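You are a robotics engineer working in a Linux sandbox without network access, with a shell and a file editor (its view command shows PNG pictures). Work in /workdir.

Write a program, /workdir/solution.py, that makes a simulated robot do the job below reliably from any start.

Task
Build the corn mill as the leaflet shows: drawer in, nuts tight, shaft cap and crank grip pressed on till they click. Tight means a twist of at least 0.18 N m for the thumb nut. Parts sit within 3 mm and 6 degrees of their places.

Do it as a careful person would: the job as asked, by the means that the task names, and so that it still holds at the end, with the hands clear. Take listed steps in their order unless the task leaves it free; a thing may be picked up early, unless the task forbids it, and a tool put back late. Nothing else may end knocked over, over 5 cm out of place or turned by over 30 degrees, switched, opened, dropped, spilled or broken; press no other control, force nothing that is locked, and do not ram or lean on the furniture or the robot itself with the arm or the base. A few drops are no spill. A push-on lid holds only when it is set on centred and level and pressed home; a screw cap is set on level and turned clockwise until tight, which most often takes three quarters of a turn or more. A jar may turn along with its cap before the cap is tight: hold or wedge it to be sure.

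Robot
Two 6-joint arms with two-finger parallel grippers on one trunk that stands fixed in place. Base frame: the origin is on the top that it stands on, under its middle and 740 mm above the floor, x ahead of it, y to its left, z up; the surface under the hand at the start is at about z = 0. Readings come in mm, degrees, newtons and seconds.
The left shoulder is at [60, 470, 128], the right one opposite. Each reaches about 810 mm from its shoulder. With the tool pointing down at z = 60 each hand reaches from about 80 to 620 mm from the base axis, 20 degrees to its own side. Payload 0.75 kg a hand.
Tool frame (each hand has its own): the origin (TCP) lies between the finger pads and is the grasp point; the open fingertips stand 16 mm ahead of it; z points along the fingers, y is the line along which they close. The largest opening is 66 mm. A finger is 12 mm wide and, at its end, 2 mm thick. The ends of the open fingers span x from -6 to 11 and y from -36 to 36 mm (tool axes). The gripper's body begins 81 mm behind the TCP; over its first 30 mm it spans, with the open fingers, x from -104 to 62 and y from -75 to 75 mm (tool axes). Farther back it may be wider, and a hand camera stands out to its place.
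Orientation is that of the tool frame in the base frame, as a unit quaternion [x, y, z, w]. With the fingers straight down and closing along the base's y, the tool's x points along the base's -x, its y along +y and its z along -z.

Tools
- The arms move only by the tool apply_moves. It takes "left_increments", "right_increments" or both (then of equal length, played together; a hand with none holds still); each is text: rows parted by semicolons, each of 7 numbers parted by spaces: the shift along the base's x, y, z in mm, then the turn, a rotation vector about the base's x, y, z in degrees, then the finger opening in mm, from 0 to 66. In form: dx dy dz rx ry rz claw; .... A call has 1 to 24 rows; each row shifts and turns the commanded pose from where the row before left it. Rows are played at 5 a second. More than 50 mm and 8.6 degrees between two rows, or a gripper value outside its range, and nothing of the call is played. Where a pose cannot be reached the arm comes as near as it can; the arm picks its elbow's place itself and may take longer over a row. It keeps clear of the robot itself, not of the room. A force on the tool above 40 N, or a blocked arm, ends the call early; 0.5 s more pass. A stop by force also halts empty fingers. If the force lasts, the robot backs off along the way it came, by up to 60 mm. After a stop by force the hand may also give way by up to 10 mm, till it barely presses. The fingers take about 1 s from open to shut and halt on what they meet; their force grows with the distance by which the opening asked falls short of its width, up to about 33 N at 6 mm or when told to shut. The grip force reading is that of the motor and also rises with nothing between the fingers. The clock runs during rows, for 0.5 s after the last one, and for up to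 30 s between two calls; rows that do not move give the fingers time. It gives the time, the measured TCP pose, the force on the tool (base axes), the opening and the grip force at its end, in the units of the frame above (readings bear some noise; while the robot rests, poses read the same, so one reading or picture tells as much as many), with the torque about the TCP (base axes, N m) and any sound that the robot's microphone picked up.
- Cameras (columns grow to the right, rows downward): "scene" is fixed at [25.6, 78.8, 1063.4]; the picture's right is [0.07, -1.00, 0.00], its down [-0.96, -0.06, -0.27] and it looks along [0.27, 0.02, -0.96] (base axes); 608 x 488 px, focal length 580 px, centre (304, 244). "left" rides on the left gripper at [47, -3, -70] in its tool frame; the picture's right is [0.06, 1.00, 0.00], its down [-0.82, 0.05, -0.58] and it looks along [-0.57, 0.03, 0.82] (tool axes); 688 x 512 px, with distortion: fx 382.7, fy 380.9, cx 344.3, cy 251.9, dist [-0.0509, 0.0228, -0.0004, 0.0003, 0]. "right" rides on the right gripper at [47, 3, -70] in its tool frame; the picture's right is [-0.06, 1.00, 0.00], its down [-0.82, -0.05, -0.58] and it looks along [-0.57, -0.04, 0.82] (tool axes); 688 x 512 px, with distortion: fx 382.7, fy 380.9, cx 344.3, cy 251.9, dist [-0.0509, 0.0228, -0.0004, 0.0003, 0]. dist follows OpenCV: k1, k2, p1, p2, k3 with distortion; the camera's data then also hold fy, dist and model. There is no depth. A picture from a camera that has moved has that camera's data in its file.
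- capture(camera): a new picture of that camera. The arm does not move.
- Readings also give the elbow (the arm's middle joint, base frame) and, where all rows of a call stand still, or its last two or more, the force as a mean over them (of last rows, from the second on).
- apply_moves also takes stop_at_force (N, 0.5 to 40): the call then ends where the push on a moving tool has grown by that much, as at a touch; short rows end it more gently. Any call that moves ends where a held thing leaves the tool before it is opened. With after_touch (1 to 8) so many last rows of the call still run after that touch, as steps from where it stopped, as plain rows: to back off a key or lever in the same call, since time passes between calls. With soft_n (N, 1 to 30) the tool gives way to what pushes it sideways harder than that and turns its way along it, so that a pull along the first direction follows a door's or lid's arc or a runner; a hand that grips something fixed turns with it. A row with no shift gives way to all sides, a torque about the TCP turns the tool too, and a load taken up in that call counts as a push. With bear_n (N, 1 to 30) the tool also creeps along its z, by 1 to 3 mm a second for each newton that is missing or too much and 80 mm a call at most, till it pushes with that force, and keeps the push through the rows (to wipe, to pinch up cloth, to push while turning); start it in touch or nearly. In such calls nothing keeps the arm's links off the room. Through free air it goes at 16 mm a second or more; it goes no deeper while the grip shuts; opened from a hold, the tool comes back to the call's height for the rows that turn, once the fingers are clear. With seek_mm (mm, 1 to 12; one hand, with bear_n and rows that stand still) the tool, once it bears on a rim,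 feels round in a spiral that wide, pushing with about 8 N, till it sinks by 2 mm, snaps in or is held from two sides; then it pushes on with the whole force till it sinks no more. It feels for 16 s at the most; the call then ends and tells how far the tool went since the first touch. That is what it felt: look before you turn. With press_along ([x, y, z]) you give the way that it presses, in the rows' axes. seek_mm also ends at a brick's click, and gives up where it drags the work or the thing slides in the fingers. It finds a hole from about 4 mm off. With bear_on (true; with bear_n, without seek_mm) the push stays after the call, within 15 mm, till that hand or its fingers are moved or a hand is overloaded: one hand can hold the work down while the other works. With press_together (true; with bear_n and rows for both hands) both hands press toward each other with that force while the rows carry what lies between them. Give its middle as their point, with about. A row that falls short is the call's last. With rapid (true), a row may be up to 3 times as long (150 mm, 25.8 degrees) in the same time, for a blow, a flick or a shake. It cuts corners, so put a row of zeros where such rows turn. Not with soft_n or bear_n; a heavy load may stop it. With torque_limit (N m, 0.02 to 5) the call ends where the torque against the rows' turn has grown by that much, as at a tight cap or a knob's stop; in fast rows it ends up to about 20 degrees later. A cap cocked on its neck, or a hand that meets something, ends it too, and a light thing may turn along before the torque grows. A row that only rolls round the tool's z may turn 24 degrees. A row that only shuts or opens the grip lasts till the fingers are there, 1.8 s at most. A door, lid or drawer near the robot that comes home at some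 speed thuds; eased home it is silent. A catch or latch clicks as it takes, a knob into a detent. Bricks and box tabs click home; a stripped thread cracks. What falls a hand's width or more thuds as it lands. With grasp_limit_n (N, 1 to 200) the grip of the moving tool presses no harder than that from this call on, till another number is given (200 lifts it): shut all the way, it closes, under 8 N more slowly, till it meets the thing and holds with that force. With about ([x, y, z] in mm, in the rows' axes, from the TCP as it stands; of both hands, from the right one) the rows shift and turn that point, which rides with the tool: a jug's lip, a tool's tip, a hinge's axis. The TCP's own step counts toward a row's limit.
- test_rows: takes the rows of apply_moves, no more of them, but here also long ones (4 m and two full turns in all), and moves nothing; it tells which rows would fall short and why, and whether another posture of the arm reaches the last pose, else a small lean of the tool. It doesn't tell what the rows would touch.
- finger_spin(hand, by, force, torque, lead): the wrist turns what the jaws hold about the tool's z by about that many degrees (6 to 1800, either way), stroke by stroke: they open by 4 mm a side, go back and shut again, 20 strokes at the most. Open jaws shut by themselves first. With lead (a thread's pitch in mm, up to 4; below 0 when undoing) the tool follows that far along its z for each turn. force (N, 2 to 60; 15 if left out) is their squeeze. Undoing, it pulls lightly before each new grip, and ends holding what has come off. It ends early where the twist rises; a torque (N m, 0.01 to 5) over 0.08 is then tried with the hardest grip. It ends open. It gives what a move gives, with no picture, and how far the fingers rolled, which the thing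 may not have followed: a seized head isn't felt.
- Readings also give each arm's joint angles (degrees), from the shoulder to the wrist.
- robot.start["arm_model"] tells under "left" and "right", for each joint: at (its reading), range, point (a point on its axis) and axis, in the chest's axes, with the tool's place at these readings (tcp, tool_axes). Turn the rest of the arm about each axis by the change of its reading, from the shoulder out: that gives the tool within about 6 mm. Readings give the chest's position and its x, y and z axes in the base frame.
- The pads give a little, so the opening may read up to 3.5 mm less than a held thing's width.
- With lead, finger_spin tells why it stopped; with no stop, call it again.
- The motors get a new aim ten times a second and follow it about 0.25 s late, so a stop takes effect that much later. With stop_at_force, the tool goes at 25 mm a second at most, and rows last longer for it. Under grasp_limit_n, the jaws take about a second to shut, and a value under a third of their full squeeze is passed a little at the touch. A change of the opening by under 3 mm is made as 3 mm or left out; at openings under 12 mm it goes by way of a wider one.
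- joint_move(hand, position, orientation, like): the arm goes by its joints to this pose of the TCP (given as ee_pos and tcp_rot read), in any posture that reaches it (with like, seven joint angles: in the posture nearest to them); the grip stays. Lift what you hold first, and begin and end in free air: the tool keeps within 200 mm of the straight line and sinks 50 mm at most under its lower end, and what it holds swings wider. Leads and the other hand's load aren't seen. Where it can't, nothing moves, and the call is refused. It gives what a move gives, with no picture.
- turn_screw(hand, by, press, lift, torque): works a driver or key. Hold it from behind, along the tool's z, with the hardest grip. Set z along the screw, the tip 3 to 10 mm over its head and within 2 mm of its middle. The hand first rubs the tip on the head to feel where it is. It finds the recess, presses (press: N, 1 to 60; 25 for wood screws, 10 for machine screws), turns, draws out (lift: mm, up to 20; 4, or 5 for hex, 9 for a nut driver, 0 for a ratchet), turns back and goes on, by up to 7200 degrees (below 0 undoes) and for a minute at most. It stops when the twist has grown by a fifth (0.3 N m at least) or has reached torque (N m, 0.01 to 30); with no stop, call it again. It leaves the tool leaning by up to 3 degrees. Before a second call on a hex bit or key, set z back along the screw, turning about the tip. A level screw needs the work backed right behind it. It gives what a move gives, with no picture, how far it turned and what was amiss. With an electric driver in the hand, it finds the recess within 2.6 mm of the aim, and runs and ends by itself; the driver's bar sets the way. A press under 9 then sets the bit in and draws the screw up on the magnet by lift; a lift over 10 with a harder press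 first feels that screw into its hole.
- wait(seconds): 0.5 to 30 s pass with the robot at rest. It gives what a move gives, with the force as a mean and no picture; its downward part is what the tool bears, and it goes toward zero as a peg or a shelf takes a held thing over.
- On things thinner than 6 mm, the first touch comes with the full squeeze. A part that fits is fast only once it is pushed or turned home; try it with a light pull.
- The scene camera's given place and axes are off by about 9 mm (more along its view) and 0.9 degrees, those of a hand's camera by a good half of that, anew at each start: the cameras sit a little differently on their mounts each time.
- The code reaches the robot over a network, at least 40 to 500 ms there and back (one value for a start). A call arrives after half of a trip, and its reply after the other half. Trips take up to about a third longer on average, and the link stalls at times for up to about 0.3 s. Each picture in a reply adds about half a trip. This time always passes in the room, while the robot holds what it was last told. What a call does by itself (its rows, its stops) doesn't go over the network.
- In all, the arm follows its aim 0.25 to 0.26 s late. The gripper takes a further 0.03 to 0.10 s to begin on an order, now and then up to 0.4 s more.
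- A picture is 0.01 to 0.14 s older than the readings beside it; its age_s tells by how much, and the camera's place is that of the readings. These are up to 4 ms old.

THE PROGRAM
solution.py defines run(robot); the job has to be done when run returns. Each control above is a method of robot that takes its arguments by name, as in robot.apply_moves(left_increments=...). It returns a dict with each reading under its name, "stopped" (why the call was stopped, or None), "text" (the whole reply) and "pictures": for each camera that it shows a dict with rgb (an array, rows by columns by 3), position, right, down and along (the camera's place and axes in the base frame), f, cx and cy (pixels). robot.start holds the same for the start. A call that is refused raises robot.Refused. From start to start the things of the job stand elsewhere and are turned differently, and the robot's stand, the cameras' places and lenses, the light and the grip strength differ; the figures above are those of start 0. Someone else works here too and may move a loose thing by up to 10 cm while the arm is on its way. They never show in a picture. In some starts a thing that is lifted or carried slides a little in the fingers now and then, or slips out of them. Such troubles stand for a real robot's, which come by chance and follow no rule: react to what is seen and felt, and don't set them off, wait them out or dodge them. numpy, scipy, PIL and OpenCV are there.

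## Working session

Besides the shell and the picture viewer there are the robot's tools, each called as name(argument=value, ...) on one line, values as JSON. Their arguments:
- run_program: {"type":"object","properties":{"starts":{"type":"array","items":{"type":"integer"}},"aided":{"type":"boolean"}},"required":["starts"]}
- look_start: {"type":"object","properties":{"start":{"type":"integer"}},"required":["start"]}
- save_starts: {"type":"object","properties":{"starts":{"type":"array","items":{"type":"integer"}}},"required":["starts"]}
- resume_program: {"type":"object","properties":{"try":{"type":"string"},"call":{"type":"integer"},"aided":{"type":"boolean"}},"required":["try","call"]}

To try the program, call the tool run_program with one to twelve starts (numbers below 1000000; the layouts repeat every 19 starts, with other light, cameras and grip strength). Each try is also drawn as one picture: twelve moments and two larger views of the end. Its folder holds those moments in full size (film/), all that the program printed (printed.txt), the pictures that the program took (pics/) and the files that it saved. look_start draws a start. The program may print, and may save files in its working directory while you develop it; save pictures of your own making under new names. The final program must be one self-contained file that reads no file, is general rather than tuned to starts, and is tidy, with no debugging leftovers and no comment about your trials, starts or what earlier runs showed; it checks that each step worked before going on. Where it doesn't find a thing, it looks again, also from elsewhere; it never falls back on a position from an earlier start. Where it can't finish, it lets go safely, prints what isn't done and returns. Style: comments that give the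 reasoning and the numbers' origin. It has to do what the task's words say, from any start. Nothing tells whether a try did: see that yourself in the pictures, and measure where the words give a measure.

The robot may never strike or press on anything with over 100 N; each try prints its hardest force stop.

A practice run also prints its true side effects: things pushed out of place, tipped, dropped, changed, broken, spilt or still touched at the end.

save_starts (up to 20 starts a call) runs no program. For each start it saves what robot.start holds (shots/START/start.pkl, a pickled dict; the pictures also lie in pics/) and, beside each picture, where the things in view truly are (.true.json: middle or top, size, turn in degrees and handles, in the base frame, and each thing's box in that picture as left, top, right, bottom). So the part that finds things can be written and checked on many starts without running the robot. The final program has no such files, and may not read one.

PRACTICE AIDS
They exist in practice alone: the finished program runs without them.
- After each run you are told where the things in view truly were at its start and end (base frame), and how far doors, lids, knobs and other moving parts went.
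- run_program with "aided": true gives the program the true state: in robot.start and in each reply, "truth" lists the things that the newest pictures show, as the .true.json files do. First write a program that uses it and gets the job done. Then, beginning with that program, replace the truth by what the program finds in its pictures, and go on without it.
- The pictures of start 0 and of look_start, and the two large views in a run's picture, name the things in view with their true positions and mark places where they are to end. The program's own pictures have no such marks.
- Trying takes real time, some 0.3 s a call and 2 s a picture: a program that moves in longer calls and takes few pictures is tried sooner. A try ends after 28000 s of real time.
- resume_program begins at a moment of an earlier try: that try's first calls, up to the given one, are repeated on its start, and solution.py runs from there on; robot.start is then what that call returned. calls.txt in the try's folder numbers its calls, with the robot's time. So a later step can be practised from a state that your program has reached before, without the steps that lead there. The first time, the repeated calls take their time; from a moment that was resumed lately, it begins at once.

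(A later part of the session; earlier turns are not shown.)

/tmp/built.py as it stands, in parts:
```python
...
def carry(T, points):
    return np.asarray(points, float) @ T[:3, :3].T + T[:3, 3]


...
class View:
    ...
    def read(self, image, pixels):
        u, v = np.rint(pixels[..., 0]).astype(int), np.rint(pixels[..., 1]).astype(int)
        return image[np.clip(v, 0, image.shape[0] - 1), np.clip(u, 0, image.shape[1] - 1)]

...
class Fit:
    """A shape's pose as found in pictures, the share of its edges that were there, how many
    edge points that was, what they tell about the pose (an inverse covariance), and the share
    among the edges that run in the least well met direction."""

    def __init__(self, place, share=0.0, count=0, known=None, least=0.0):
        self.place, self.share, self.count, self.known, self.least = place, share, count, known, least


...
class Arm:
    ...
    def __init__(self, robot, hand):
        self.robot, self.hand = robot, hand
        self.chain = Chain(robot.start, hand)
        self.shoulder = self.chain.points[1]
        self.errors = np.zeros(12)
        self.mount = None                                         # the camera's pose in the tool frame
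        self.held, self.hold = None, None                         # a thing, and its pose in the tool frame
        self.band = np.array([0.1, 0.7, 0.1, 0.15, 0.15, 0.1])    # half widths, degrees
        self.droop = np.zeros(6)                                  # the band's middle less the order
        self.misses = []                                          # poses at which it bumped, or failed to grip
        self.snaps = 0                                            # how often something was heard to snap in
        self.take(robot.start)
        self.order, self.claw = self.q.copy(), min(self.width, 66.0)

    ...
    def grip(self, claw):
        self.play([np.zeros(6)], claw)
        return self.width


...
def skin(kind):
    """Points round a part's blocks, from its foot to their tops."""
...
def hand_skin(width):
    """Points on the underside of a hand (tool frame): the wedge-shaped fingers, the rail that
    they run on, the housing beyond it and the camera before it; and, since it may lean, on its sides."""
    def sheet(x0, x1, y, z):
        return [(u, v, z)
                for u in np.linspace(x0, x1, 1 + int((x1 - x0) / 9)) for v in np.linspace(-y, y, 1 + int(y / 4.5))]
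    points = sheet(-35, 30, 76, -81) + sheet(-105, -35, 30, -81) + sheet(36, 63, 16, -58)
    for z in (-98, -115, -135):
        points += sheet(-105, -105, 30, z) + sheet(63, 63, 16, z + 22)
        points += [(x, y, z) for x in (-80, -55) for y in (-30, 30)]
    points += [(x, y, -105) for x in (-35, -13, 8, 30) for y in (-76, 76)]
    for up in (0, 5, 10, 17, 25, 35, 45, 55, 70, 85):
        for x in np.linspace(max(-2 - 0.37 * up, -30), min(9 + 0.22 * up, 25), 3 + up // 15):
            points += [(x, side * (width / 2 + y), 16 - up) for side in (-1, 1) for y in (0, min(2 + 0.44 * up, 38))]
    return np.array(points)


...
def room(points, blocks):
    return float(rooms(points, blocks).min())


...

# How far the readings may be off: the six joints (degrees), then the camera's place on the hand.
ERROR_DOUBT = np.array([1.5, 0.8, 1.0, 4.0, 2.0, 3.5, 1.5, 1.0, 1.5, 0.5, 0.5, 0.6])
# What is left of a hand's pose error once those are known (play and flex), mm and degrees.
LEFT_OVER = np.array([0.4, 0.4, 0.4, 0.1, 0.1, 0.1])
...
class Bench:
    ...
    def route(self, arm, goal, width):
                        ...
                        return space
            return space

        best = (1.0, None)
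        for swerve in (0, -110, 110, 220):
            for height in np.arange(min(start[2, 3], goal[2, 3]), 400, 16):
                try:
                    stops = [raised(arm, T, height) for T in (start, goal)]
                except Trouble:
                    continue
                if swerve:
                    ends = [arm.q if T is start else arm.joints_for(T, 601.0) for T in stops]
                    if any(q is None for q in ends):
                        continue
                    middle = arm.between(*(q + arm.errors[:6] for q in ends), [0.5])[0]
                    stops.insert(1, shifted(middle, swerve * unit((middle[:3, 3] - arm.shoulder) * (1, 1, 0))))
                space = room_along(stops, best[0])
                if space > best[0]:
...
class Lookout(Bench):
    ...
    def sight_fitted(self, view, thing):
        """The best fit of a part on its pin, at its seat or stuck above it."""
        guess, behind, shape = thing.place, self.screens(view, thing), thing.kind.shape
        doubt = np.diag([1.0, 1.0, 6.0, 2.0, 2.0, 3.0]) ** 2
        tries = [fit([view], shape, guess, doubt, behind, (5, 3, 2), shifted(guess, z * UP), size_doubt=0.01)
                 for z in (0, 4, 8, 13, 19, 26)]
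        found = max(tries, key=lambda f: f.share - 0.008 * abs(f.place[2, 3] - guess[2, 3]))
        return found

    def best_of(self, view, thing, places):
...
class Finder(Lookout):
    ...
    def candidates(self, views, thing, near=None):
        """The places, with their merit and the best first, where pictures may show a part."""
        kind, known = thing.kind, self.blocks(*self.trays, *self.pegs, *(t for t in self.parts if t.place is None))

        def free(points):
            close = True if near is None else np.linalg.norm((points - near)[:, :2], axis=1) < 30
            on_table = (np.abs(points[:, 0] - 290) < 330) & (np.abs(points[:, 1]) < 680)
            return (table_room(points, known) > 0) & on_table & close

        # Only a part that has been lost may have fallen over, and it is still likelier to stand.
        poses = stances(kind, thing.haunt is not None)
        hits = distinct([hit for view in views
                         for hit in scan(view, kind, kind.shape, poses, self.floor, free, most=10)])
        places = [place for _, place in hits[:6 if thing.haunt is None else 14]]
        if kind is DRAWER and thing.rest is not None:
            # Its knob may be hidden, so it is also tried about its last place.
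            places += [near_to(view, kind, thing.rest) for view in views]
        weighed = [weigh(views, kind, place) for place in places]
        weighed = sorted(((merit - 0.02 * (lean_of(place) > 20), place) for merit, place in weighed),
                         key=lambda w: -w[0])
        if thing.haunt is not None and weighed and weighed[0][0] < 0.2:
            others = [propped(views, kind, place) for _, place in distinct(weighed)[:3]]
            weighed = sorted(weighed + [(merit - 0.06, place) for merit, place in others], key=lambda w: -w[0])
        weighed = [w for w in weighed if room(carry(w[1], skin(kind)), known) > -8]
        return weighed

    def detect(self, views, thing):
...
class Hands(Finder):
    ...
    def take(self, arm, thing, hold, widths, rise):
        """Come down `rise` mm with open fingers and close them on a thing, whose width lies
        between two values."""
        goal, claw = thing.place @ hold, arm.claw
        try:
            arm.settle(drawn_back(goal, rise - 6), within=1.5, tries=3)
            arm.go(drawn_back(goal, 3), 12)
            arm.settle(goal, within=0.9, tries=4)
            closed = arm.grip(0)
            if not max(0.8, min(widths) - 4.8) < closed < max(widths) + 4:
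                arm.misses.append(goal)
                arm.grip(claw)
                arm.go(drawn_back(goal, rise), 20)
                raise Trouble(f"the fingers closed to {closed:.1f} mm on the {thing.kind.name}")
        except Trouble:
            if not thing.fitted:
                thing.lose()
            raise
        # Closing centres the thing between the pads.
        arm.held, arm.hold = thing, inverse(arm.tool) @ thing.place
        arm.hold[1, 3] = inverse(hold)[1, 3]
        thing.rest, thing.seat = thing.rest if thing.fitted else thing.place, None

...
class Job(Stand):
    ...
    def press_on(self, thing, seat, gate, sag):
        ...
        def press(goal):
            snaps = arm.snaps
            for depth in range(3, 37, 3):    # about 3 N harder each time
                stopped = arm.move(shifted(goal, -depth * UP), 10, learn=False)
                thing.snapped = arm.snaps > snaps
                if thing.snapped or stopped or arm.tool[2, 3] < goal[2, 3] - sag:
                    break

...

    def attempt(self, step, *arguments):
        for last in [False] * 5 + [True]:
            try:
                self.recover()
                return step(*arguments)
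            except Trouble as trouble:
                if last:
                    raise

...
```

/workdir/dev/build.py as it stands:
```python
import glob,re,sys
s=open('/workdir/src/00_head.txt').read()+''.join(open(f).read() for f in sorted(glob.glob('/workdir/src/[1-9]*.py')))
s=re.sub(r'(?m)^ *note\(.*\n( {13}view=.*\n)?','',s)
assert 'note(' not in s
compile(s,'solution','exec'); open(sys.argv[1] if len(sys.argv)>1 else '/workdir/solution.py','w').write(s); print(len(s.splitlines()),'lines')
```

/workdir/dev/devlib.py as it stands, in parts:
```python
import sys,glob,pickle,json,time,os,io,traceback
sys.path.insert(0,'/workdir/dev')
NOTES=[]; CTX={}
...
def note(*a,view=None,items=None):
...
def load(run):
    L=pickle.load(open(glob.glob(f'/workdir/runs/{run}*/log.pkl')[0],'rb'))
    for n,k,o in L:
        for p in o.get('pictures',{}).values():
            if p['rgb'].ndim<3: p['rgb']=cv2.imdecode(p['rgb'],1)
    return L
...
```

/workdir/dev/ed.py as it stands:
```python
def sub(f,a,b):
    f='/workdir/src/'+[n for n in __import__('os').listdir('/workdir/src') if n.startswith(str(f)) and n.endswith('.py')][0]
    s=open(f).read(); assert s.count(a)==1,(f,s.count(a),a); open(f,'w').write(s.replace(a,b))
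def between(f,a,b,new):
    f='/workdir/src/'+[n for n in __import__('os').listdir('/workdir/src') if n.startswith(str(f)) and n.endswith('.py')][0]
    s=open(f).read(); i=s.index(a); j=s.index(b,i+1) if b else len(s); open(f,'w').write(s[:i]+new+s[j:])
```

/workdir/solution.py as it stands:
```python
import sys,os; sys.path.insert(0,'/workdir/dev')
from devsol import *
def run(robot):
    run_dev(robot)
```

```bash
cd /workdir; cat > /tmp/e5.py <<'EOF'
import sys,re,glob
sys.path.insert(0,'/workdir/dev')
from ed import *
# strip the development notes from the sources for good
for f in glob.glob('/workdir/src/[1-9]*.py'):
    s=open(f).read()
    s=re.sub(r'(?m)^ *note\(.*\n( {13}view=.*\n)?','',s)
    s=re.sub(r'(?m)^# -{10,} (.*)$',lambda m:'# '+'-'*(95-len(m.group(1)))+' '+m.group(1),s)
    open(f,'w').write(s)
sub(80,"""            except Trouble as trouble:
                if last:""","""            except Trouble:
                if last:""")
sub(80,"""    def attempt(self, step, *arguments):
""","""    def attempt(self, step, *arguments):
        \"\"\"Do a step; after a mishap clear up and begin it anew, up to six times in all.\"\"\"
""")
sub(72,"""        found = max(tries, key=lambda f: f.share - 0.008 * abs(f.place[2, 3] - guess[2, 3]))
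        return found
""","""        return max(tries, key=lambda f: f.share - 0.008 * abs(f.place[2, 3] - guess[2, 3]))
""")
sub(75,"""        weighed = [w for w in weighed if room(carry(w[1], skin(kind)), known) > -8]
        return weighed
""","""        return [w for w in weighed if room(carry(w[1], skin(kind)), known) > -8]
""")
sub(30,"""        half of its exposure, are taken out by bringing the table's wood to one colour.\"\"\"""",
"""        half of its exposure, are taken out by bringing the table's wood to the colour that it has
        in plain light.\"\"\"""")
sub(30,"""    edge points that was, what they tell about the pose (an inverse covariance), and the share
    among the edges that run in the least well met direction.\"\"\"""",
"""    edge points that was, what they tell about the pose (an inverse covariance), and the share
    among the edges that run in the least well met direction. A thing in plain view shows a share
    of 0.6 or more and clutter about a third; the limits used below lie between these.\"\"\"""")
sub(30,"""    \"\"\"The edges of the two fingers that a hand camera sees against the room (tool frame).\"\"\"""",
"""    \"\"\"The edges of the two fingers that a hand camera sees against the room (tool frame), as
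    traced in its pictures.\"\"\"""")
sub(50,"""        self.band = np.array([0.1, 0.7, 0.1, 0.15, 0.15, 0.1])    # half widths, degrees
""","""        self.band = np.array([0.1, 0.7, 0.1, 0.15, 0.15, 0.1])    # half of each joint's lost motion on reversing
""")
sub(50,"""        \"\"\"Go to where the joints read q, easing in and out, by `pace` mm a row at most.\"\"\"""",
"""        \"\"\"Go to where the joints read q, easing in and out, by `pace` mm a row at most. A row may
        be 50 mm and 8.6 degrees, and easing makes the longest one 1.5 times the mean.\"\"\"""")
sub(50,"""        \"\"\"Turn the hand about its own axis, by the last joint alone.\"\"\"""",
"""        \"\"\"Turn the hand about its own axis, by the last joint alone; such rows may be 24 degrees.\"\"\"""")
sub(55,"""    they run on, the housing beyond it and the camera before it; and, since it may lean, on its sides.\"\"\"""",
"""    they run on, the housing beyond it and the camera before it; and, since it may lean, on its
    sides. The sizes are those given for the gripper.\"\"\"""")
sub(60,"""# How far the readings may be off: the six joints (degrees), then the camera's place on the hand.
""","""# How far the readings may be off: the six joints (degrees), then the camera's place on the hand.
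# The hand is said to lie 2 to 6 degrees from where it is read; most of that is in the wrist.
""")
sub(78,"""        wrist, a stretched arm, a leaning hand, a miss there before.\"\"\"""",
"""        wrist, a stretched arm, a leaning hand, a miss there before. The weights only rank the
        choices: a millimetre of missing room counts as much as 6 degrees of lean.\"\"\"""")
sub(78,"""            closed = arm.grip(0)
""","""            closed = arm.grip(0)
            # The pads give by up to 3.5 mm, and the parts' widths are known to about 1 mm.
""")
sub(80,"""            for depth in range(3, 37, 3):    # about 3 N harder each time
""","""            for depth in range(3, 37, 3):    # about 3 N harder each time; push fits take up to 25 N
""")
EOF
python3 /tmp/e5.py && python3 dev/build.py /tmp/built2.py && diff /tmp/built.py /tmp/built2.py; python3 dev/unused.py /tmp/built2.py | cut -c1-200; grep -n -i -E "trial|start [0-9]|earlier|debug|todo|run [0-9]" /tmp/built2.py
```

```text
2633 lines
316c316,317
<         half of its exposure, are taken out by bringing the table's wood to one colour."""
---
>         half of its exposure, are taken out by bringing the table's wood to the colour that it has
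>         in plain light."""
396c397,398
<     among the edges that run in the least well met direction."""
---
>     among the edges that run in the least well met direction. A thing in plain view shows a share
>     of 0.6 or more and clutter about a third; the limits used below lie between these."""
471c473,474
<     """The edges of the two fingers that a hand camera sees against the room (tool frame)."""
---
>     """The edges of the two fingers that a hand camera sees against the room (tool frame), as
>     traced in its pictures."""
493c496
< # ------------------------------------------------------------------------------------ the mill's parts
---
> # ------------------------------------------------------------------------------- the mill's parts
665c668
<         self.band = np.array([0.1, 0.7, 0.1, 0.15, 0.15, 0.1])    # half widths, degrees
---
>         self.band = np.array([0.1, 0.7, 0.1, 0.15, 0.15, 0.1])    # half of each joint's lost motion on reversing
744c747,748
<         """Go to where the joints read q, easing in and out, by `pace` mm a row at most."""
---
>         """Go to where the joints read q, easing in and out, by `pace` mm a row at most. A row may
>         be 50 mm and 8.6 degrees, and easing makes the longest one 1.5 times the mean."""
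811c815
<         """Turn the hand about its own axis, by the last joint alone."""
---
>         """Turn the hand about its own axis, by the last joint alone; such rows may be 24 degrees."""
888c892,893
<     they run on, the housing beyond it and the camera before it; and, since it may lean, on its sides."""
---
>     they run on, the housing beyond it and the camera before it; and, since it may lean, on its
>     sides. The sizes are those given for the gripper."""
935a941
> # The hand is said to lie 2 to 6 degrees from where it is read; most of that is in the wrist.
1041c1047
< # ------------------------------------------------------------------------------- getting about
---
> # ---------------------------------------------------------------------------------- getting about
1342,1343c1348
<         found = max(tries, key=lambda f: f.share - 0.008 * abs(f.place[2, 3] - guess[2, 3]))
<         return found
---
>         return max(tries, key=lambda f: f.share - 0.008 * abs(f.place[2, 3] - guess[2, 3]))
1609,1610c1614
<         weighed = [w for w in weighed if room(carry(w[1], skin(kind)), known) > -8]
<         return weighed
---
>         return [w for w in weighed if room(carry(w[1], skin(kind)), known) > -8]
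1718c1722,1723
<         wrist, a stretched arm, a leaning hand, a miss there before."""
---
>         wrist, a stretched arm, a leaning hand, a miss there before. The weights only rank the
>         choices: a millimetre of missing room counts as much as 6 degrees of lean."""
1763a1769
>             # The pads give by up to 3.5 mm, and the parts' widths are known to about 1 mm.
2497c2503
<             for depth in range(3, 37, 3):    # about 3 N harder each time
---
>             for depth in range(3, 37, 3):    # about 3 N harder each time; push fits take up to 25 N
2592a2599
>         """Do a step; after a mishap clear up and begin it anew, up to six times in all."""
2597c2604
<             except Trouble as trouble:
---
>             except Trouble:
unused arg blocks rays 229
longest 120 >130: 0 >120: 0
['    """The places where a picture best shows a shape: its edges are tried, in each of the poses,', '            # Its knob may be hidden, so it is also tried about its last place.', '        kind, t
triple blank 0
```

```bash
cd /workdir; python3 dev/build.py; md5sum solution.py; cp solution.py /tmp/final_v1.py; grep -n -E "open\(|import |pickle|os\.|sys\." solution.py
```

```text
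2633 lines
80853501436d5d00c5c33740284b6351  solution.py
9:import contextlib
10:import functools
11:import itertools
13:import cv2
14:import numpy as np
15:from scipy.spatial.transform import Rotation
```

run_program(starts=[79,80])

```text
start 79: the program ran to its end; ended at 2105 s after 1134 calls; force stops 0; side effects: none; picture: runs/036_start79/film.png
truly, at the start (base frame, mm): mill body middle [364.0, 113.0, 92.0], turned -31.0 degrees; meal drawer middle [429.0, 430.0, 29.0], turned -90.0 degrees; burr spring middle [260.0, -130.0, 11.0], turned -90.0 degrees; burr shaft middle [470.0, -130.0, 67.0], turned -90.0 degrees; ring burr middle [470.0, -192.0, 24.0], turned -90.0 degrees; hopper middle [253.0, 457.0, 36.0], turned 120.0 degrees; brass pillar middle [345.0, -65.0, 43.0], turned -90.0 degrees; brass pillar middle [405.0, -65.0, 43.0], turned -90.0 degrees; mill bridge middle [420.0, 320.0, 10.0], turned -90.0 degrees; shaft collar middle [470.0, -65.0, 15.0], turned -90.0 degrees; crank middle [363.0, -196.0, 16.0], turned -90.0 degrees; thumb nut middle [325.0, -130.0, 12.0], turned -90.0 degrees; thumb nut middle [390.0, -130.0, 12.0], turned -90.0 degrees; crank grip middle [270.0, -65.0, 23.0], turned -90.0 degrees; shaft cap middle [275.0, 330.0, 13.0], turned -90.0 degrees; mill burr tray middle [370.0, -130.0, 10.0], turned -90.0 degrees
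truly, at the end (base frame, mm): mill body middle [258.0, 157.0, 92.0], turned -39.0 degrees; meal drawer middle [244.0, 140.0, 38.0], turned -39.0 degrees; burr shaft middle [256.0, 153.0, 153.0], turned -37.0 degrees; hopper middle [255.0, 155.0, 118.0], turned -35.0 degrees; brass pillar middle [211.0, 190.0, 115.0], turned -29.0 degrees; brass pillar middle [301.0, 119.0, 115.0], turned 178.0 degrees; mill bridge middle [255.0, 154.0, 160.0], turned -129.0 degrees; shaft collar middle [256.0, 153.0, 177.0], turned -37.0 degrees; crank middle [270.0, 118.0, 199.0], turned 23.0 degrees; thumb nut middle [301.0, 118.0, 174.0], turned -167.0 degrees; thumb nut middle [211.0, 190.0, 174.0], turned -11.0 degrees; crank grip middle [286.0, 80.0, 211.0], turned 112.0 degrees; shaft cap middle [256.0, 152.0, 215.0], turned -112.0 degrees; dishcloth middle [322.0, -471.0, 18.0], its own corners [[313.0, -383.0, 3.0], [255.0, -506.0, 1.0], [365.0, -566.0, 1.0], [408.0, -357.0, 1.0]], 29% lying open; mill drawer tray middle [370.0, 390.0, 6.0], turned -90.0 degrees; mill burr tray middle [369.0, -131.0, 10.0], turned -90.0 degrees
The mill is built.

start 80: the program ran to its end; ended at 217 s after 90 calls; force stops 6, the hardest at 46 N; side effects: none; picture: runs/036_start80/film.png
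truly, at the start (base frame, mm): mill body middle [433.0, -10.0, 92.0], turned 102.0 degrees; meal drawer middle [430.0, 330.0, 29.0], turned -90.0 degrees; burr spring middle [266.0, -236.0, 11.0], turned -88.0 degrees; burr shaft middle [476.0, -228.0, 67.0], turned -88.0 degrees; ring burr middle [479.0, -290.0, 24.0], turned -88.0 degrees; hopper middle [154.0, 320.0, 32.0], turned 138.0 degrees; brass pillar middle [349.0, -168.0, 43.0], turned -88.0 degrees; brass pillar middle [409.0, -166.0, 43.0], turned -88.0 degrees; mill bridge middle [420.0, 220.0, 10.0], turned -90.0 degrees; shaft collar middle [474.0, -163.0, 15.0], turned -88.0 degrees; crank middle [371.0, -298.0, 16.0], turned -88.0 degrees; thumb nut middle [331.0, -234.0, 12.0], turned -88.0 degrees; thumb nut middle [396.0, -231.0, 12.0], turned -88.0 degrees; crank grip middle [274.0, -171.0, 23.0], turned -88.0 degrees; shaft cap middle [275.0, 230.0, 13.0], turned -90.0 degrees; mill burr tray middle [376.0, -232.0, 10.0], turned -88.0 degrees
truly, at the end (base frame, mm): mill body middle [461.0, 0.0, 92.0], turned 83.0 degrees; meal drawer middle [430.0, 330.0, 29.0], turned -90.0 degrees; burr spring middle [266.0, -236.0, 11.0], turned -88.0 degrees; burr shaft middle [476.0, -228.0, 67.0], turned -88.0 degrees; ring burr middle [479.0, -290.0, 24.0], turned -88.0 degrees; hopper middle [154.0, 320.0, 32.0], turned 138.0 degrees; brass pillar middle [349.0, -168.0, 43.0], turned -88.0 degrees; brass pillar middle [409.0, -166.0, 43.0], turned -88.0 degrees; mill bridge middle [420.0, 220.0, 10.0], turned -90.0 degrees; shaft collar middle [474.0, -163.0, 15.0], turned -88.0 degrees; crank middle [371.0, -298.0, 16.0], turned -88.0 degrees; thumb nut middle [331.0, -234.0, 12.0], turned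 -88.0 degrees; thumb nut middle [396.0, -231.0, 12.0], turned -88.0 degrees; crank grip middle [274.0, -171.0, 23.0], turned -88.0 degrees; shaft cap middle [275.0, 230.0, 13.0], turned -90.0 degrees; mill burr tray middle [376.0, -232.0, 10.0], turned -88.0 degrees
Stopped, since the left hand was stopped: stopped in row 3 (left hand): the force on the tool passed its limit at 42 N (the readings are from after the stop); the commanded pose is now the measured one. Not done: put the drawer in; place the body; set the spring on; set the burr shaft on; set the ring burr on; set the hopper on; set the first pillar on; set the second pillar on; set the bridge on; tighten the first nut; tighten the second nut; set the collar on; set the crank on; press the shaft cap on; press the crank grip on; turn the crank to its place; see that the drawer has stayed in.
```

View /workdir/runs/036_start80/film.png

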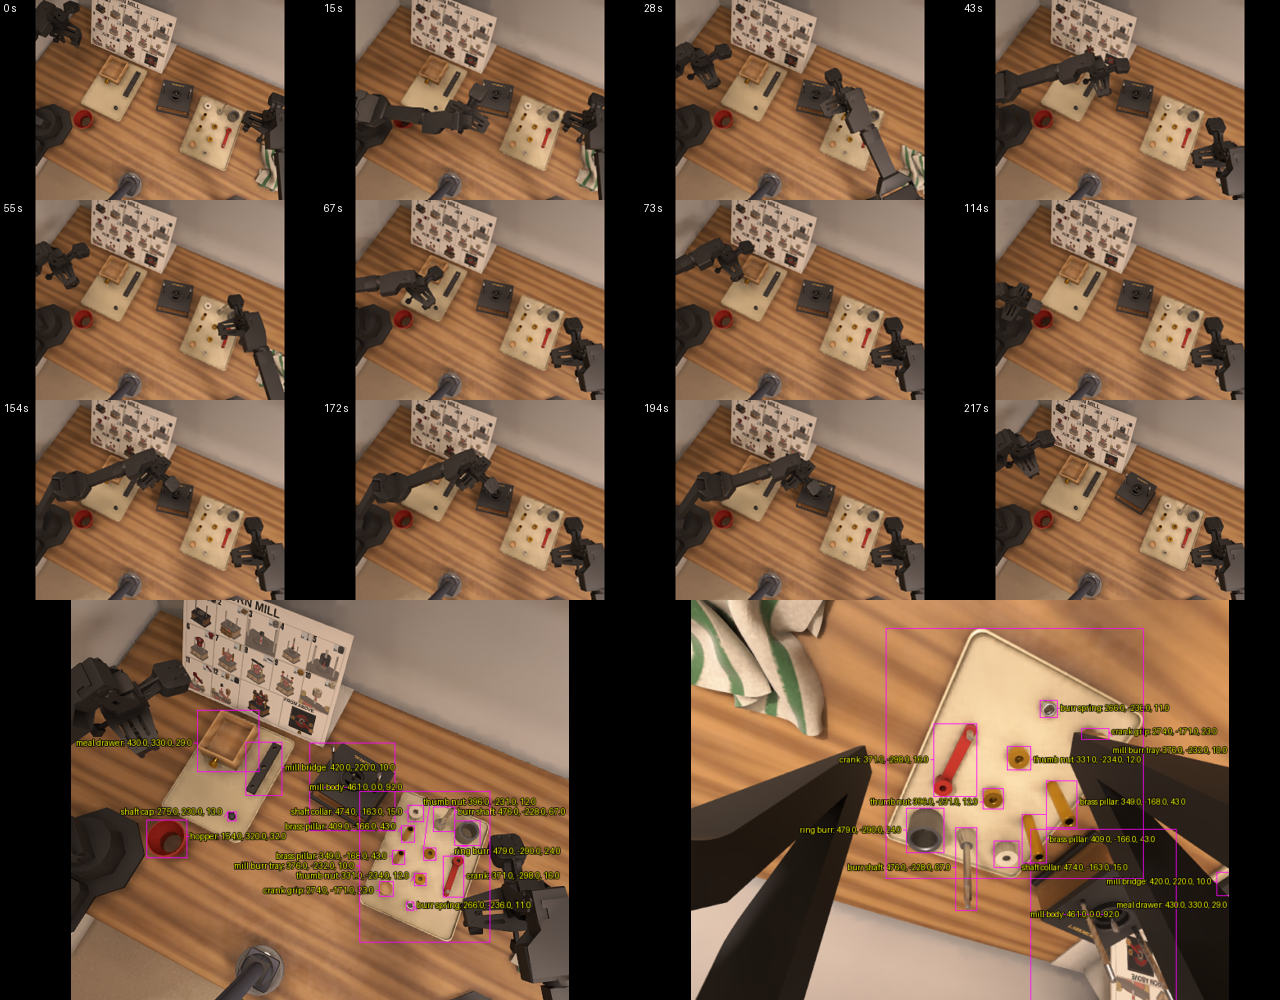

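```bash
cd /workdir; cut -c1-260 runs/036_start80/calls.txt | tail -55; ls runs/036_start80/pics | tail -20; cat dev/calls.py | head -30
```

```text
36 70.3 s capture
37 73.2 s apply_moves
38 73.6 s capture
39 76.7 s apply_moves
40 77.0 s capture
41 80.8 s apply_moves
42 81.1 s capture
43 113.9 s apply_moves
44 114.2 s capture
45 118.2 s apply_moves
46 118.5 s capture
47 128.2 s apply_moves
48 128.5 s capture
49 132.4 s apply_moves
50 132.8 s capture
51 154.4 s apply_moves
52 155.4 s apply_moves
53 155.7 s capture
54 157.8 s apply_moves
55 159.2 s apply_moves
56 161.0 s apply_moves
57 162.9 s apply_moves
58 164.1 s apply_moves
59 164.5 s capture
60 166.9 s apply_moves
61 168.4 s apply_moves
62 170.2 s apply_moves
63 172.4 s apply_moves
64 172.8 s capture
65 175.4 s apply_moves
66 176.9 s apply_moves
67 178.3 s apply_moves
68 180.3 s apply_moves
69 181.6 s apply_moves
70 181.8 s capture
71 184.3 s apply_moves
72 185.8 s apply_moves
73 187.3 s apply_moves
74 188.5 s apply_moves
75 190.7 s apply_moves
76 191.0 s capture
77 193.7 s apply_moves
78 195.3 s apply_moves
79 196.7 s apply_moves
80 198.2 s apply_moves
81 199.4 s apply_moves
82 201.8 s apply_moves
83 203.2 s apply_moves
84 203.6 s capture
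85 206.1 s apply_moves
86 207.7 s apply_moves
87 209.1 s apply_moves
88 211.0 s apply_moves
89 212.4 s apply_moves
90 216.7 s apply_moves
057_left.json
057_left.png
059_left.json
059_left.png
062_left.json
062_left.png
064_left.json
064_left.png
068_left.json
068_left.png
075_left.json
075_left.png
081_left.json
081_left.png
088_left.json
088_left.png
094_left.json
094_left.png
103_left.json
103_left.png
import sys; sys.path.insert(0,'/workdir/dev')
from devlib import *
L=load(sys.argv[1]); h=sys.argv[4] if len(sys.argv)>4 else 'left'; base=int(os.environ.get('BASE',0))
for i in range(int(sys.argv[2]),int(sys.argv[3])):
    n,k,o=L[i-base]
    if h+'_ee_pos' in o: print(i,np.round(o[h+'_ee_pos'],1),'F',np.round(o[h+'_force'],0),'T',round(o[h+'_wrist_torque'][2],2),'w',o[h+'_grip_width'],'q6',o[h+'_joint angles'][6],str(o['stopped'] or '')[:45],o.get('heard') or '')
    else: print(i,n)
```

```bash
cd /workdir; ls runs/036_start80/ runs/036_start80/film runs/036_start80/pics | tr '\n' ' '; python3 - <<'EOF'
import cv2,glob,numpy as np,json
fs=sorted(glob.glob('/workdir/runs/036_start80/pics/*left.png'))[-6:]
ims=[cv2.resize(cv2.imread(f),(560,417)) for f in fs]
for f,im in zip(fs,ims):
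    cv2.putText(im,f[-12:],(5,20),0,0.6,(0,255,0),2)
    j=json.load(open(f[:-4]+'.json')); print(f[-12:],{k:j[k] for k in ('position','along')})
cv2.imwrite('/tmp/a.png',np.vstack([np.hstack(ims[:3]),np.hstack(ims[3:])]))
EOF
```

```text
runs/036_start80/: calls.txt film film.png pics printed.txt solution.py  runs/036_start80/film: 00_0s.png 01_15s.png 02_28s.png 03_43s.png 04_55s.png 05_67s.png 06_73s.png 07_114s.png 08_154s.png 09_172s.png 10_194s.png 11_217s.png  runs/036_start80/pics: 000_left.json 000_left.png 000_right.json 000_right.png 000_scene.json 000_scene.png 002_left.json 002_left.png 005_left.json 005_left.png 007_left.json 007_left.png 010_left.json 010_left.png 013_left.json 013_left.png 017_right.json 017_right.png 019_right.json 019_right.png 022_right.json 022_right.png 026_left.json 026_left.png 030_right.json 030_right.png 032_right.json 032_right.png 035_right.json 035_right.png 037_right.json 037_right.png 040_right.json 040_right.png 044_left.json 044_left.png 046_left.json 046_left.png 049_left.json 049_left.png 051_left.json 051_left.png 054_left.json 054_left.png 057_left.json 057_left.png 059_left.json 059_left.png 062_left.json 062_left.png 064_left.json 064_left.png 068_left.json 068_left.png 075_left.json 075_left.png 081_left.json 081_left.png 088_left.json 088_left.png 094_left.json 094_left.png 103_left.json 103_left.png 068_left.png {'position': [412.3, 122.4, 279.6], 'along': [-0.1604, -0.5608, -0.8123]}
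075_left.png {'position': [407.5, 124.7, 294.4], 'along': [-0.1276, -0.5565, -0.821]}
081_left.png {'position': [402.5, 119.7, 301.1], 'along': [-0.1391, -0.5505, -0.8232]}
088_left.png {'position': [409.9, 124.1, 297.9], 'along': [-0.1422, -0.5543, -0.82]}
094_left.png {'position': [407.8, 128.6, 288.2], 'along': [-0.154, -0.5358, -0.8302]}
103_left.png {'position': [431.9, 132.7, 277.7], 'along': [-0.1908, -0.6397, -0.7447]}
```

View /tmp/a.png

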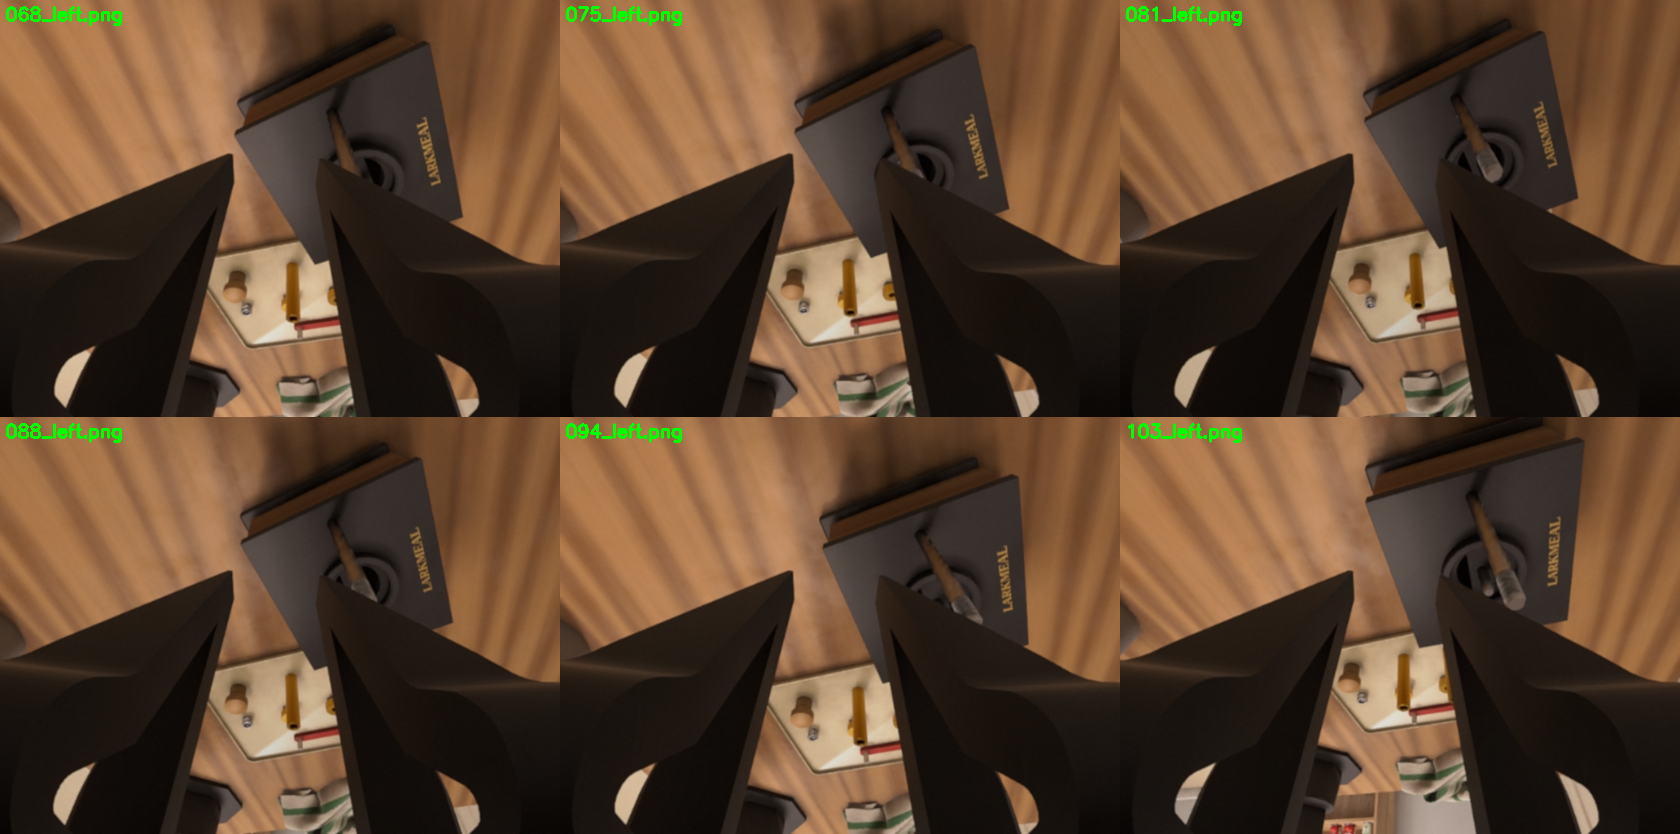

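```bash
cd /workdir; rm -rf /tmp/src_stripped; cp -r src /tmp/src_stripped; cp /tmp/src_before_final/* src/
python3 - <<'EOF'
s=open('/tmp/e5.py').read()
s=s.replace("""    s=re.sub(r'(?m)^ *note\\(.*\\n( {13}view=.*\\n)?','',s)\n""","")
# the three edits that depend on the notes being gone are made by the build
i=s.index('sub(80,"""            except Trouble as trouble'); j=s.index('sub(80,"""    def attempt')
s=s[:i]+s[j:]
i=s.index('sub(72,'); j=s.index('sub(30,"""        half of')
s=s[:i]+s[j:]
open('/tmp/e6.py','w').write(s)
b=open('/workdir/dev/build.py').read()
b=b.replace("assert 'note(' not in s","""assert 'note(' not in s
for a,c in (('except Trouble as trouble:\\n                if last:','except Trouble:\\n                if last:'),
            ('        found = max(tries, key=lambda f: f.share - 0.008 * abs(f.place[2, 3] - guess[2, 3]))\\n        return found\\n','        return max(tries, key=lambda f: f.share - 0.008 * abs(f.place[2, 3] - guess[2, 3]))\\n'),
            ('        weighed = [w for w in weighed if room(carry(w[1], skin(kind)), known) > -8]\\n        return weighed\\n','        return [w for w in weighed if room(carry(w[1], skin(kind)), known) > -8]\\n')):
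    assert s.count(a)==1,a
    s=s.replace(a,c)""")
open('/workdir/dev/build.py','w').write(b)
EOF
python3 /tmp/e6.py; python3 dev/build.py /tmp/built3.py; cmp /tmp/built3.py /tmp/final_v1.py && echo same; cp /tmp/stub.py solution.py; cat solution.py; cat dev/devsol.py; cat dev/bench.py | head -60; cat dev/mkbench.py | head -40
```

```text
2633 lines
same
import sys,os; sys.path.insert(0,'/workdir/dev')
from devsol import *
def run(robot):
    run_dev(robot)
import sys; sys.path.insert(0,'/workdir/dev')
from devlib import *
def tell_step(job,rb,thing):
    if 'truth' not in rb.start: return
    T=rb.capture(camera='scene').get('truth',[]); B=truth_of(T,'mill body')
    if B and isinstance(thing,Thing):
        for t in T:
            if t['name']==NAMES.get(thing.kind.name,thing.kind.name): note('TRUE',t['name'],carry(inverse(B[0]),t['centre']),t['foot_top_z'],'yaw',wrap(t['yaw']-yaw_of(B[0])),'tilt',t['tilt'])
def run_dev(robot,first=0,last=99,state=None,hook=None):
    if state: state=glob.glob('/workdir/runs/'+state.replace('/','*/'))[0]
    rb=Log(robot,int(state.split('_')[-1][:-4]) if state else 0); k=-1
    try:
        job=restore(state,rb) if state else Job(rb)
        if hook: hook(job,rb)
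        for k,(name,*step) in enumerate(job.steps()):
            if first<=k<=last:
                note('## STEP',k,name); job.attempt(*step); tell_step(job,rb,step[-1] if k==16 else step[1] if len(step)>1 else None); keep(job,f'{k} {name}')
        print('done' if last<99 or job.park() else 'not parked')
    except Exception:
        s=traceback.format_exc(); note('EXC',s.splitlines()[-1]); open('exc.txt','w').write(s); print('step',k,s.splitlines()[-1][:150])
    rb.save()
def exp(robot,state,f):
    base=int(state.split('_')[-1][:-4]); rb=Log(robot,base)
    try: f(restore(glob.glob('/workdir/runs/'+state.replace('/','*/'))[0],rb),rb)
    except Exception:
        s=traceback.format_exc(); note('EXC',s.splitlines()[-1]); open('exc.txt','w').write(s); print(s[-500:])
    rb.save()
from rep import *
import multiprocessing as mp
class Dummy: pass
def setup(c):
    job=restore(c['state'],Dummy()); job.pegs=getattr(job,'pegs',[]); ts=[t for t in job.parts if t.kind.name==c['name']]; thing=next((t for t in ts if t.place is None),None)
    if thing is None: return None,None,None,None
    views=[]
    for s in c['views']:
        p=dict(s['pic']); p['rgb']=cv2.imdecode(p['rgb'],1); v=View(p,s['place']); v.tool=s['tool']; v.arm=job.left if s['hand']=='left' else job.right; hide_fingers(v,v.tool,s['width']); views.append(job.veil(v))
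    return job,thing,views,carry(c['found'][0],LOOKS[thing.kind][2]) if c['close'] else None
MID={'crank':(39,0,12)}
def judge(c,kind,T):
    mid=carry(T,MID.get(kind.name,(0,0,kind.height/2))); best=(999,0,0)
    for t in c['truth']:
        tilt=t['tilt']; l=lean_of(T)
        if kind.name in('spring','pillar','ring burr','thumb nut','collar','bridge'): tilt,l=min(tilt,180-tilt),min(l,180-l)
        best=min(best,(np.linalg.norm(mid-t['centre']),l-tilt,tilt))
    return best
def one(k):
    c=CASES[k]; job,thing,views,near=setup(c)
    if job is None: return None
    t0=time.time(); W=job.candidates(views,thing,near)
    return dict(k=k,t=time.time()-t0,W=[(m,T,judge(c,thing.kind,T)) for m,T in W])
devlib.note=lambda *a,**k:None
CASES=pickle.load(open(os.environ.get('B','/workdir/dev/bench.pkl'),'rb'))
def report(R,verbose):
    import collections; S=collections.defaultdict(lambda:[[],[],0,[]])
    for r in R:
        c=CASES[r['k']]; good=[w for w in r['W'] if w[2][0]<13 and abs(w[2][1])<20]; bad=[w for w in r['W'] if w[2][0]>30]
        s=S[c['name'],c['close']]
        if good: s[0].append(good[0][0] if good[0] is r['W'][0] else good[0][0]+1e-6); s[3].append(good[0][2][0])
        elif c['truth']: s[2]+=1
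        if bad: s[1].append(bad[0][0])
        if verbose: print(r['k'],c['run'][-2:],c['n'],c['name'],int(c['close']),'T' if c['truth'] else '-',' '.join(f'{100*m:.0f}:d{j[0]:.0f}/{j[1]:.0f}' for m,T,j in r['W'][:3]),'tilt',[t['tilt'] for t in c['truth']][:2])
    for k in sorted(S):
        s=S[k]; print(k[0],int(k[1]),'true',sorted(int(100*x) for x in s[0])[:12],f'n{len(s[0])}','missed',s[2],'false',sorted(int(100*x) for x in s[1])[-4:],'err',np.round(np.sort(s[3])[-3:]))
    print('time',np.mean([r['t'] for r in R]))
if __name__=='__main__':
    names=[a for a in sys.argv[1:] if a!='-v']; ks=[k for k,c in enumerate(CASES) if not names or c['name'] in names][::int(os.environ.get('K',1))]
    with mp.Pool(2) as p: R=[r for r in p.map(one,ks,1) if r]
    pickle.dump(R,open('/tmp/R.pkl','wb')); report(R,'-v' in sys.argv)
"""cases for the finder: views, state, truth"""
from rep import *
import collections
cases=[]
for d in sorted(sum((glob.glob(f'/workdir/runs/{r}*') for r in sys.argv[2:]),[])):
    if not os.path.exists(d+'/log.pkl'): continue
    F=fits(d); L=pickle.load(open(d+'/log.pkl','rb')); states=sorted(int(f.split('_')[-1][:-4]) for f in glob.glob(d+'/state_*.pkl'))
    snaps=[]; cnt=collections.Counter()
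    for f in F:
        if f['name']=='snap': snaps.append(f)
        elif f['name'].startswith('detect'):
            st=[s for s in states if s<=f['n']]
            vs=[s for s in snaps[-2:] if s['hand']==f['hand'] and f['n']-s['n']<9]; snaps=[]
            if not st or not vs: continue
            name=f['name'][7:]; tr=[t for s in vs for t in L[s['i']][2].get('truth',[]) if t['name']==NAMES.get(name,name)]
            key=(name,tuple(sorted({tuple(np.round(np.array(t['centre'])/10)) for t in tr})),f['args'][0]); cnt[key]+=1
            if cnt[key]>(4 if tr else 7): continue
            cases.append(dict(run=os.path.basename(d),n=f['n'],name=name,close=f['args'][0],found=f['found'],old=f['args'][1:],truth=tr,state=f'{d}/state_{st[-1]}.pkl',
                views=[dict(s,pic=L[s['i']][2]['pictures'][s['hand']]) for s in vs]))
    print(d,len(cases))
pickle.dump(cases,open(sys.argv[1],'wb'))
```

run_program(starts=[80])

```text
start 80: the program ran to its end; ended at 2123 s after 1209 calls; force stops 1, the hardest at 40 N; side effects: none; picture: runs/037_start80/film.png
truly, at the start (base frame, mm): mill body middle [433.0, -10.0, 92.0], turned 102.0 degrees; meal drawer middle [430.0, 330.0, 29.0], turned -90.0 degrees; burr spring middle [266.0, -236.0, 11.0], turned -88.0 degrees; burr shaft middle [476.0, -228.0, 67.0], turned -88.0 degrees; ring burr middle [479.0, -290.0, 24.0], turned -88.0 degrees; hopper middle [154.0, 320.0, 32.0], turned 138.0 degrees; brass pillar middle [349.0, -168.0, 43.0], turned -88.0 degrees; brass pillar middle [409.0, -166.0, 43.0], turned -88.0 degrees; mill bridge middle [420.0, 220.0, 10.0], turned -90.0 degrees; shaft collar middle [474.0, -163.0, 15.0], turned -88.0 degrees; crank middle [371.0, -298.0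, 16.0], turned -88.0 degrees; thumb nut middle [331.0, -234.0, 12.0], turned -88.0 degrees; thumb nut middle [396.0, -231.0, 12.0], turned -88.0 degrees; crank grip middle [274.0, -171.0, 23.0], turned -88.0 degrees; shaft cap middle [275.0, 230.0, 13.0], turned -90.0 degrees; mill burr tray middle [376.0, -232.0, 10.0], turned -88.0 degrees
truly, at the end (base frame, mm): mill body middle [137.0, 120.0, 92.0], turned 176.0 degrees; meal drawer middle [136.0, 141.0, 38.0], turned 176.0 degrees; burr shaft middle [137.0, 123.0, 153.0], turned -64.0 degrees; ring burr middle [137.0, 123.0, 96.0], turned -48.0 degrees; hopper middle [136.0, 123.0, 118.0], turned -77.0 degrees; brass pillar middle [194.0, 118.0, 115.0], turned 154.0 degrees; brass pillar middle [79.0, 128.0, 115.0], turned -18.0 degrees; mill bridge middle [137.0, 122.0, 160.0], turned -94.0 degrees; shaft collar middle [137.0, 123.0, 177.0], turned -77.0 degrees; crank middle [105.0, 144.0, 199.0], turned -124.0 degrees; thumb nut middle [195.0, 119.0, 174.0], turned 142.0 degrees; thumb nut middle [79.0, 128.0, 174.0], turned -13.0 degrees; crank grip middle [71.0, 168.0, 212.0], turned -62.0 degrees; shaft cap middle [136.0, 123.0, 215.0], turned -123.0 degrees; mill drawer tray middle [370.0, 290.0, 6.0], turned -90.0 degrees; mill burr tray middle [376.0, -232.0, 10.0], turned -88.0 degrees
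done
```

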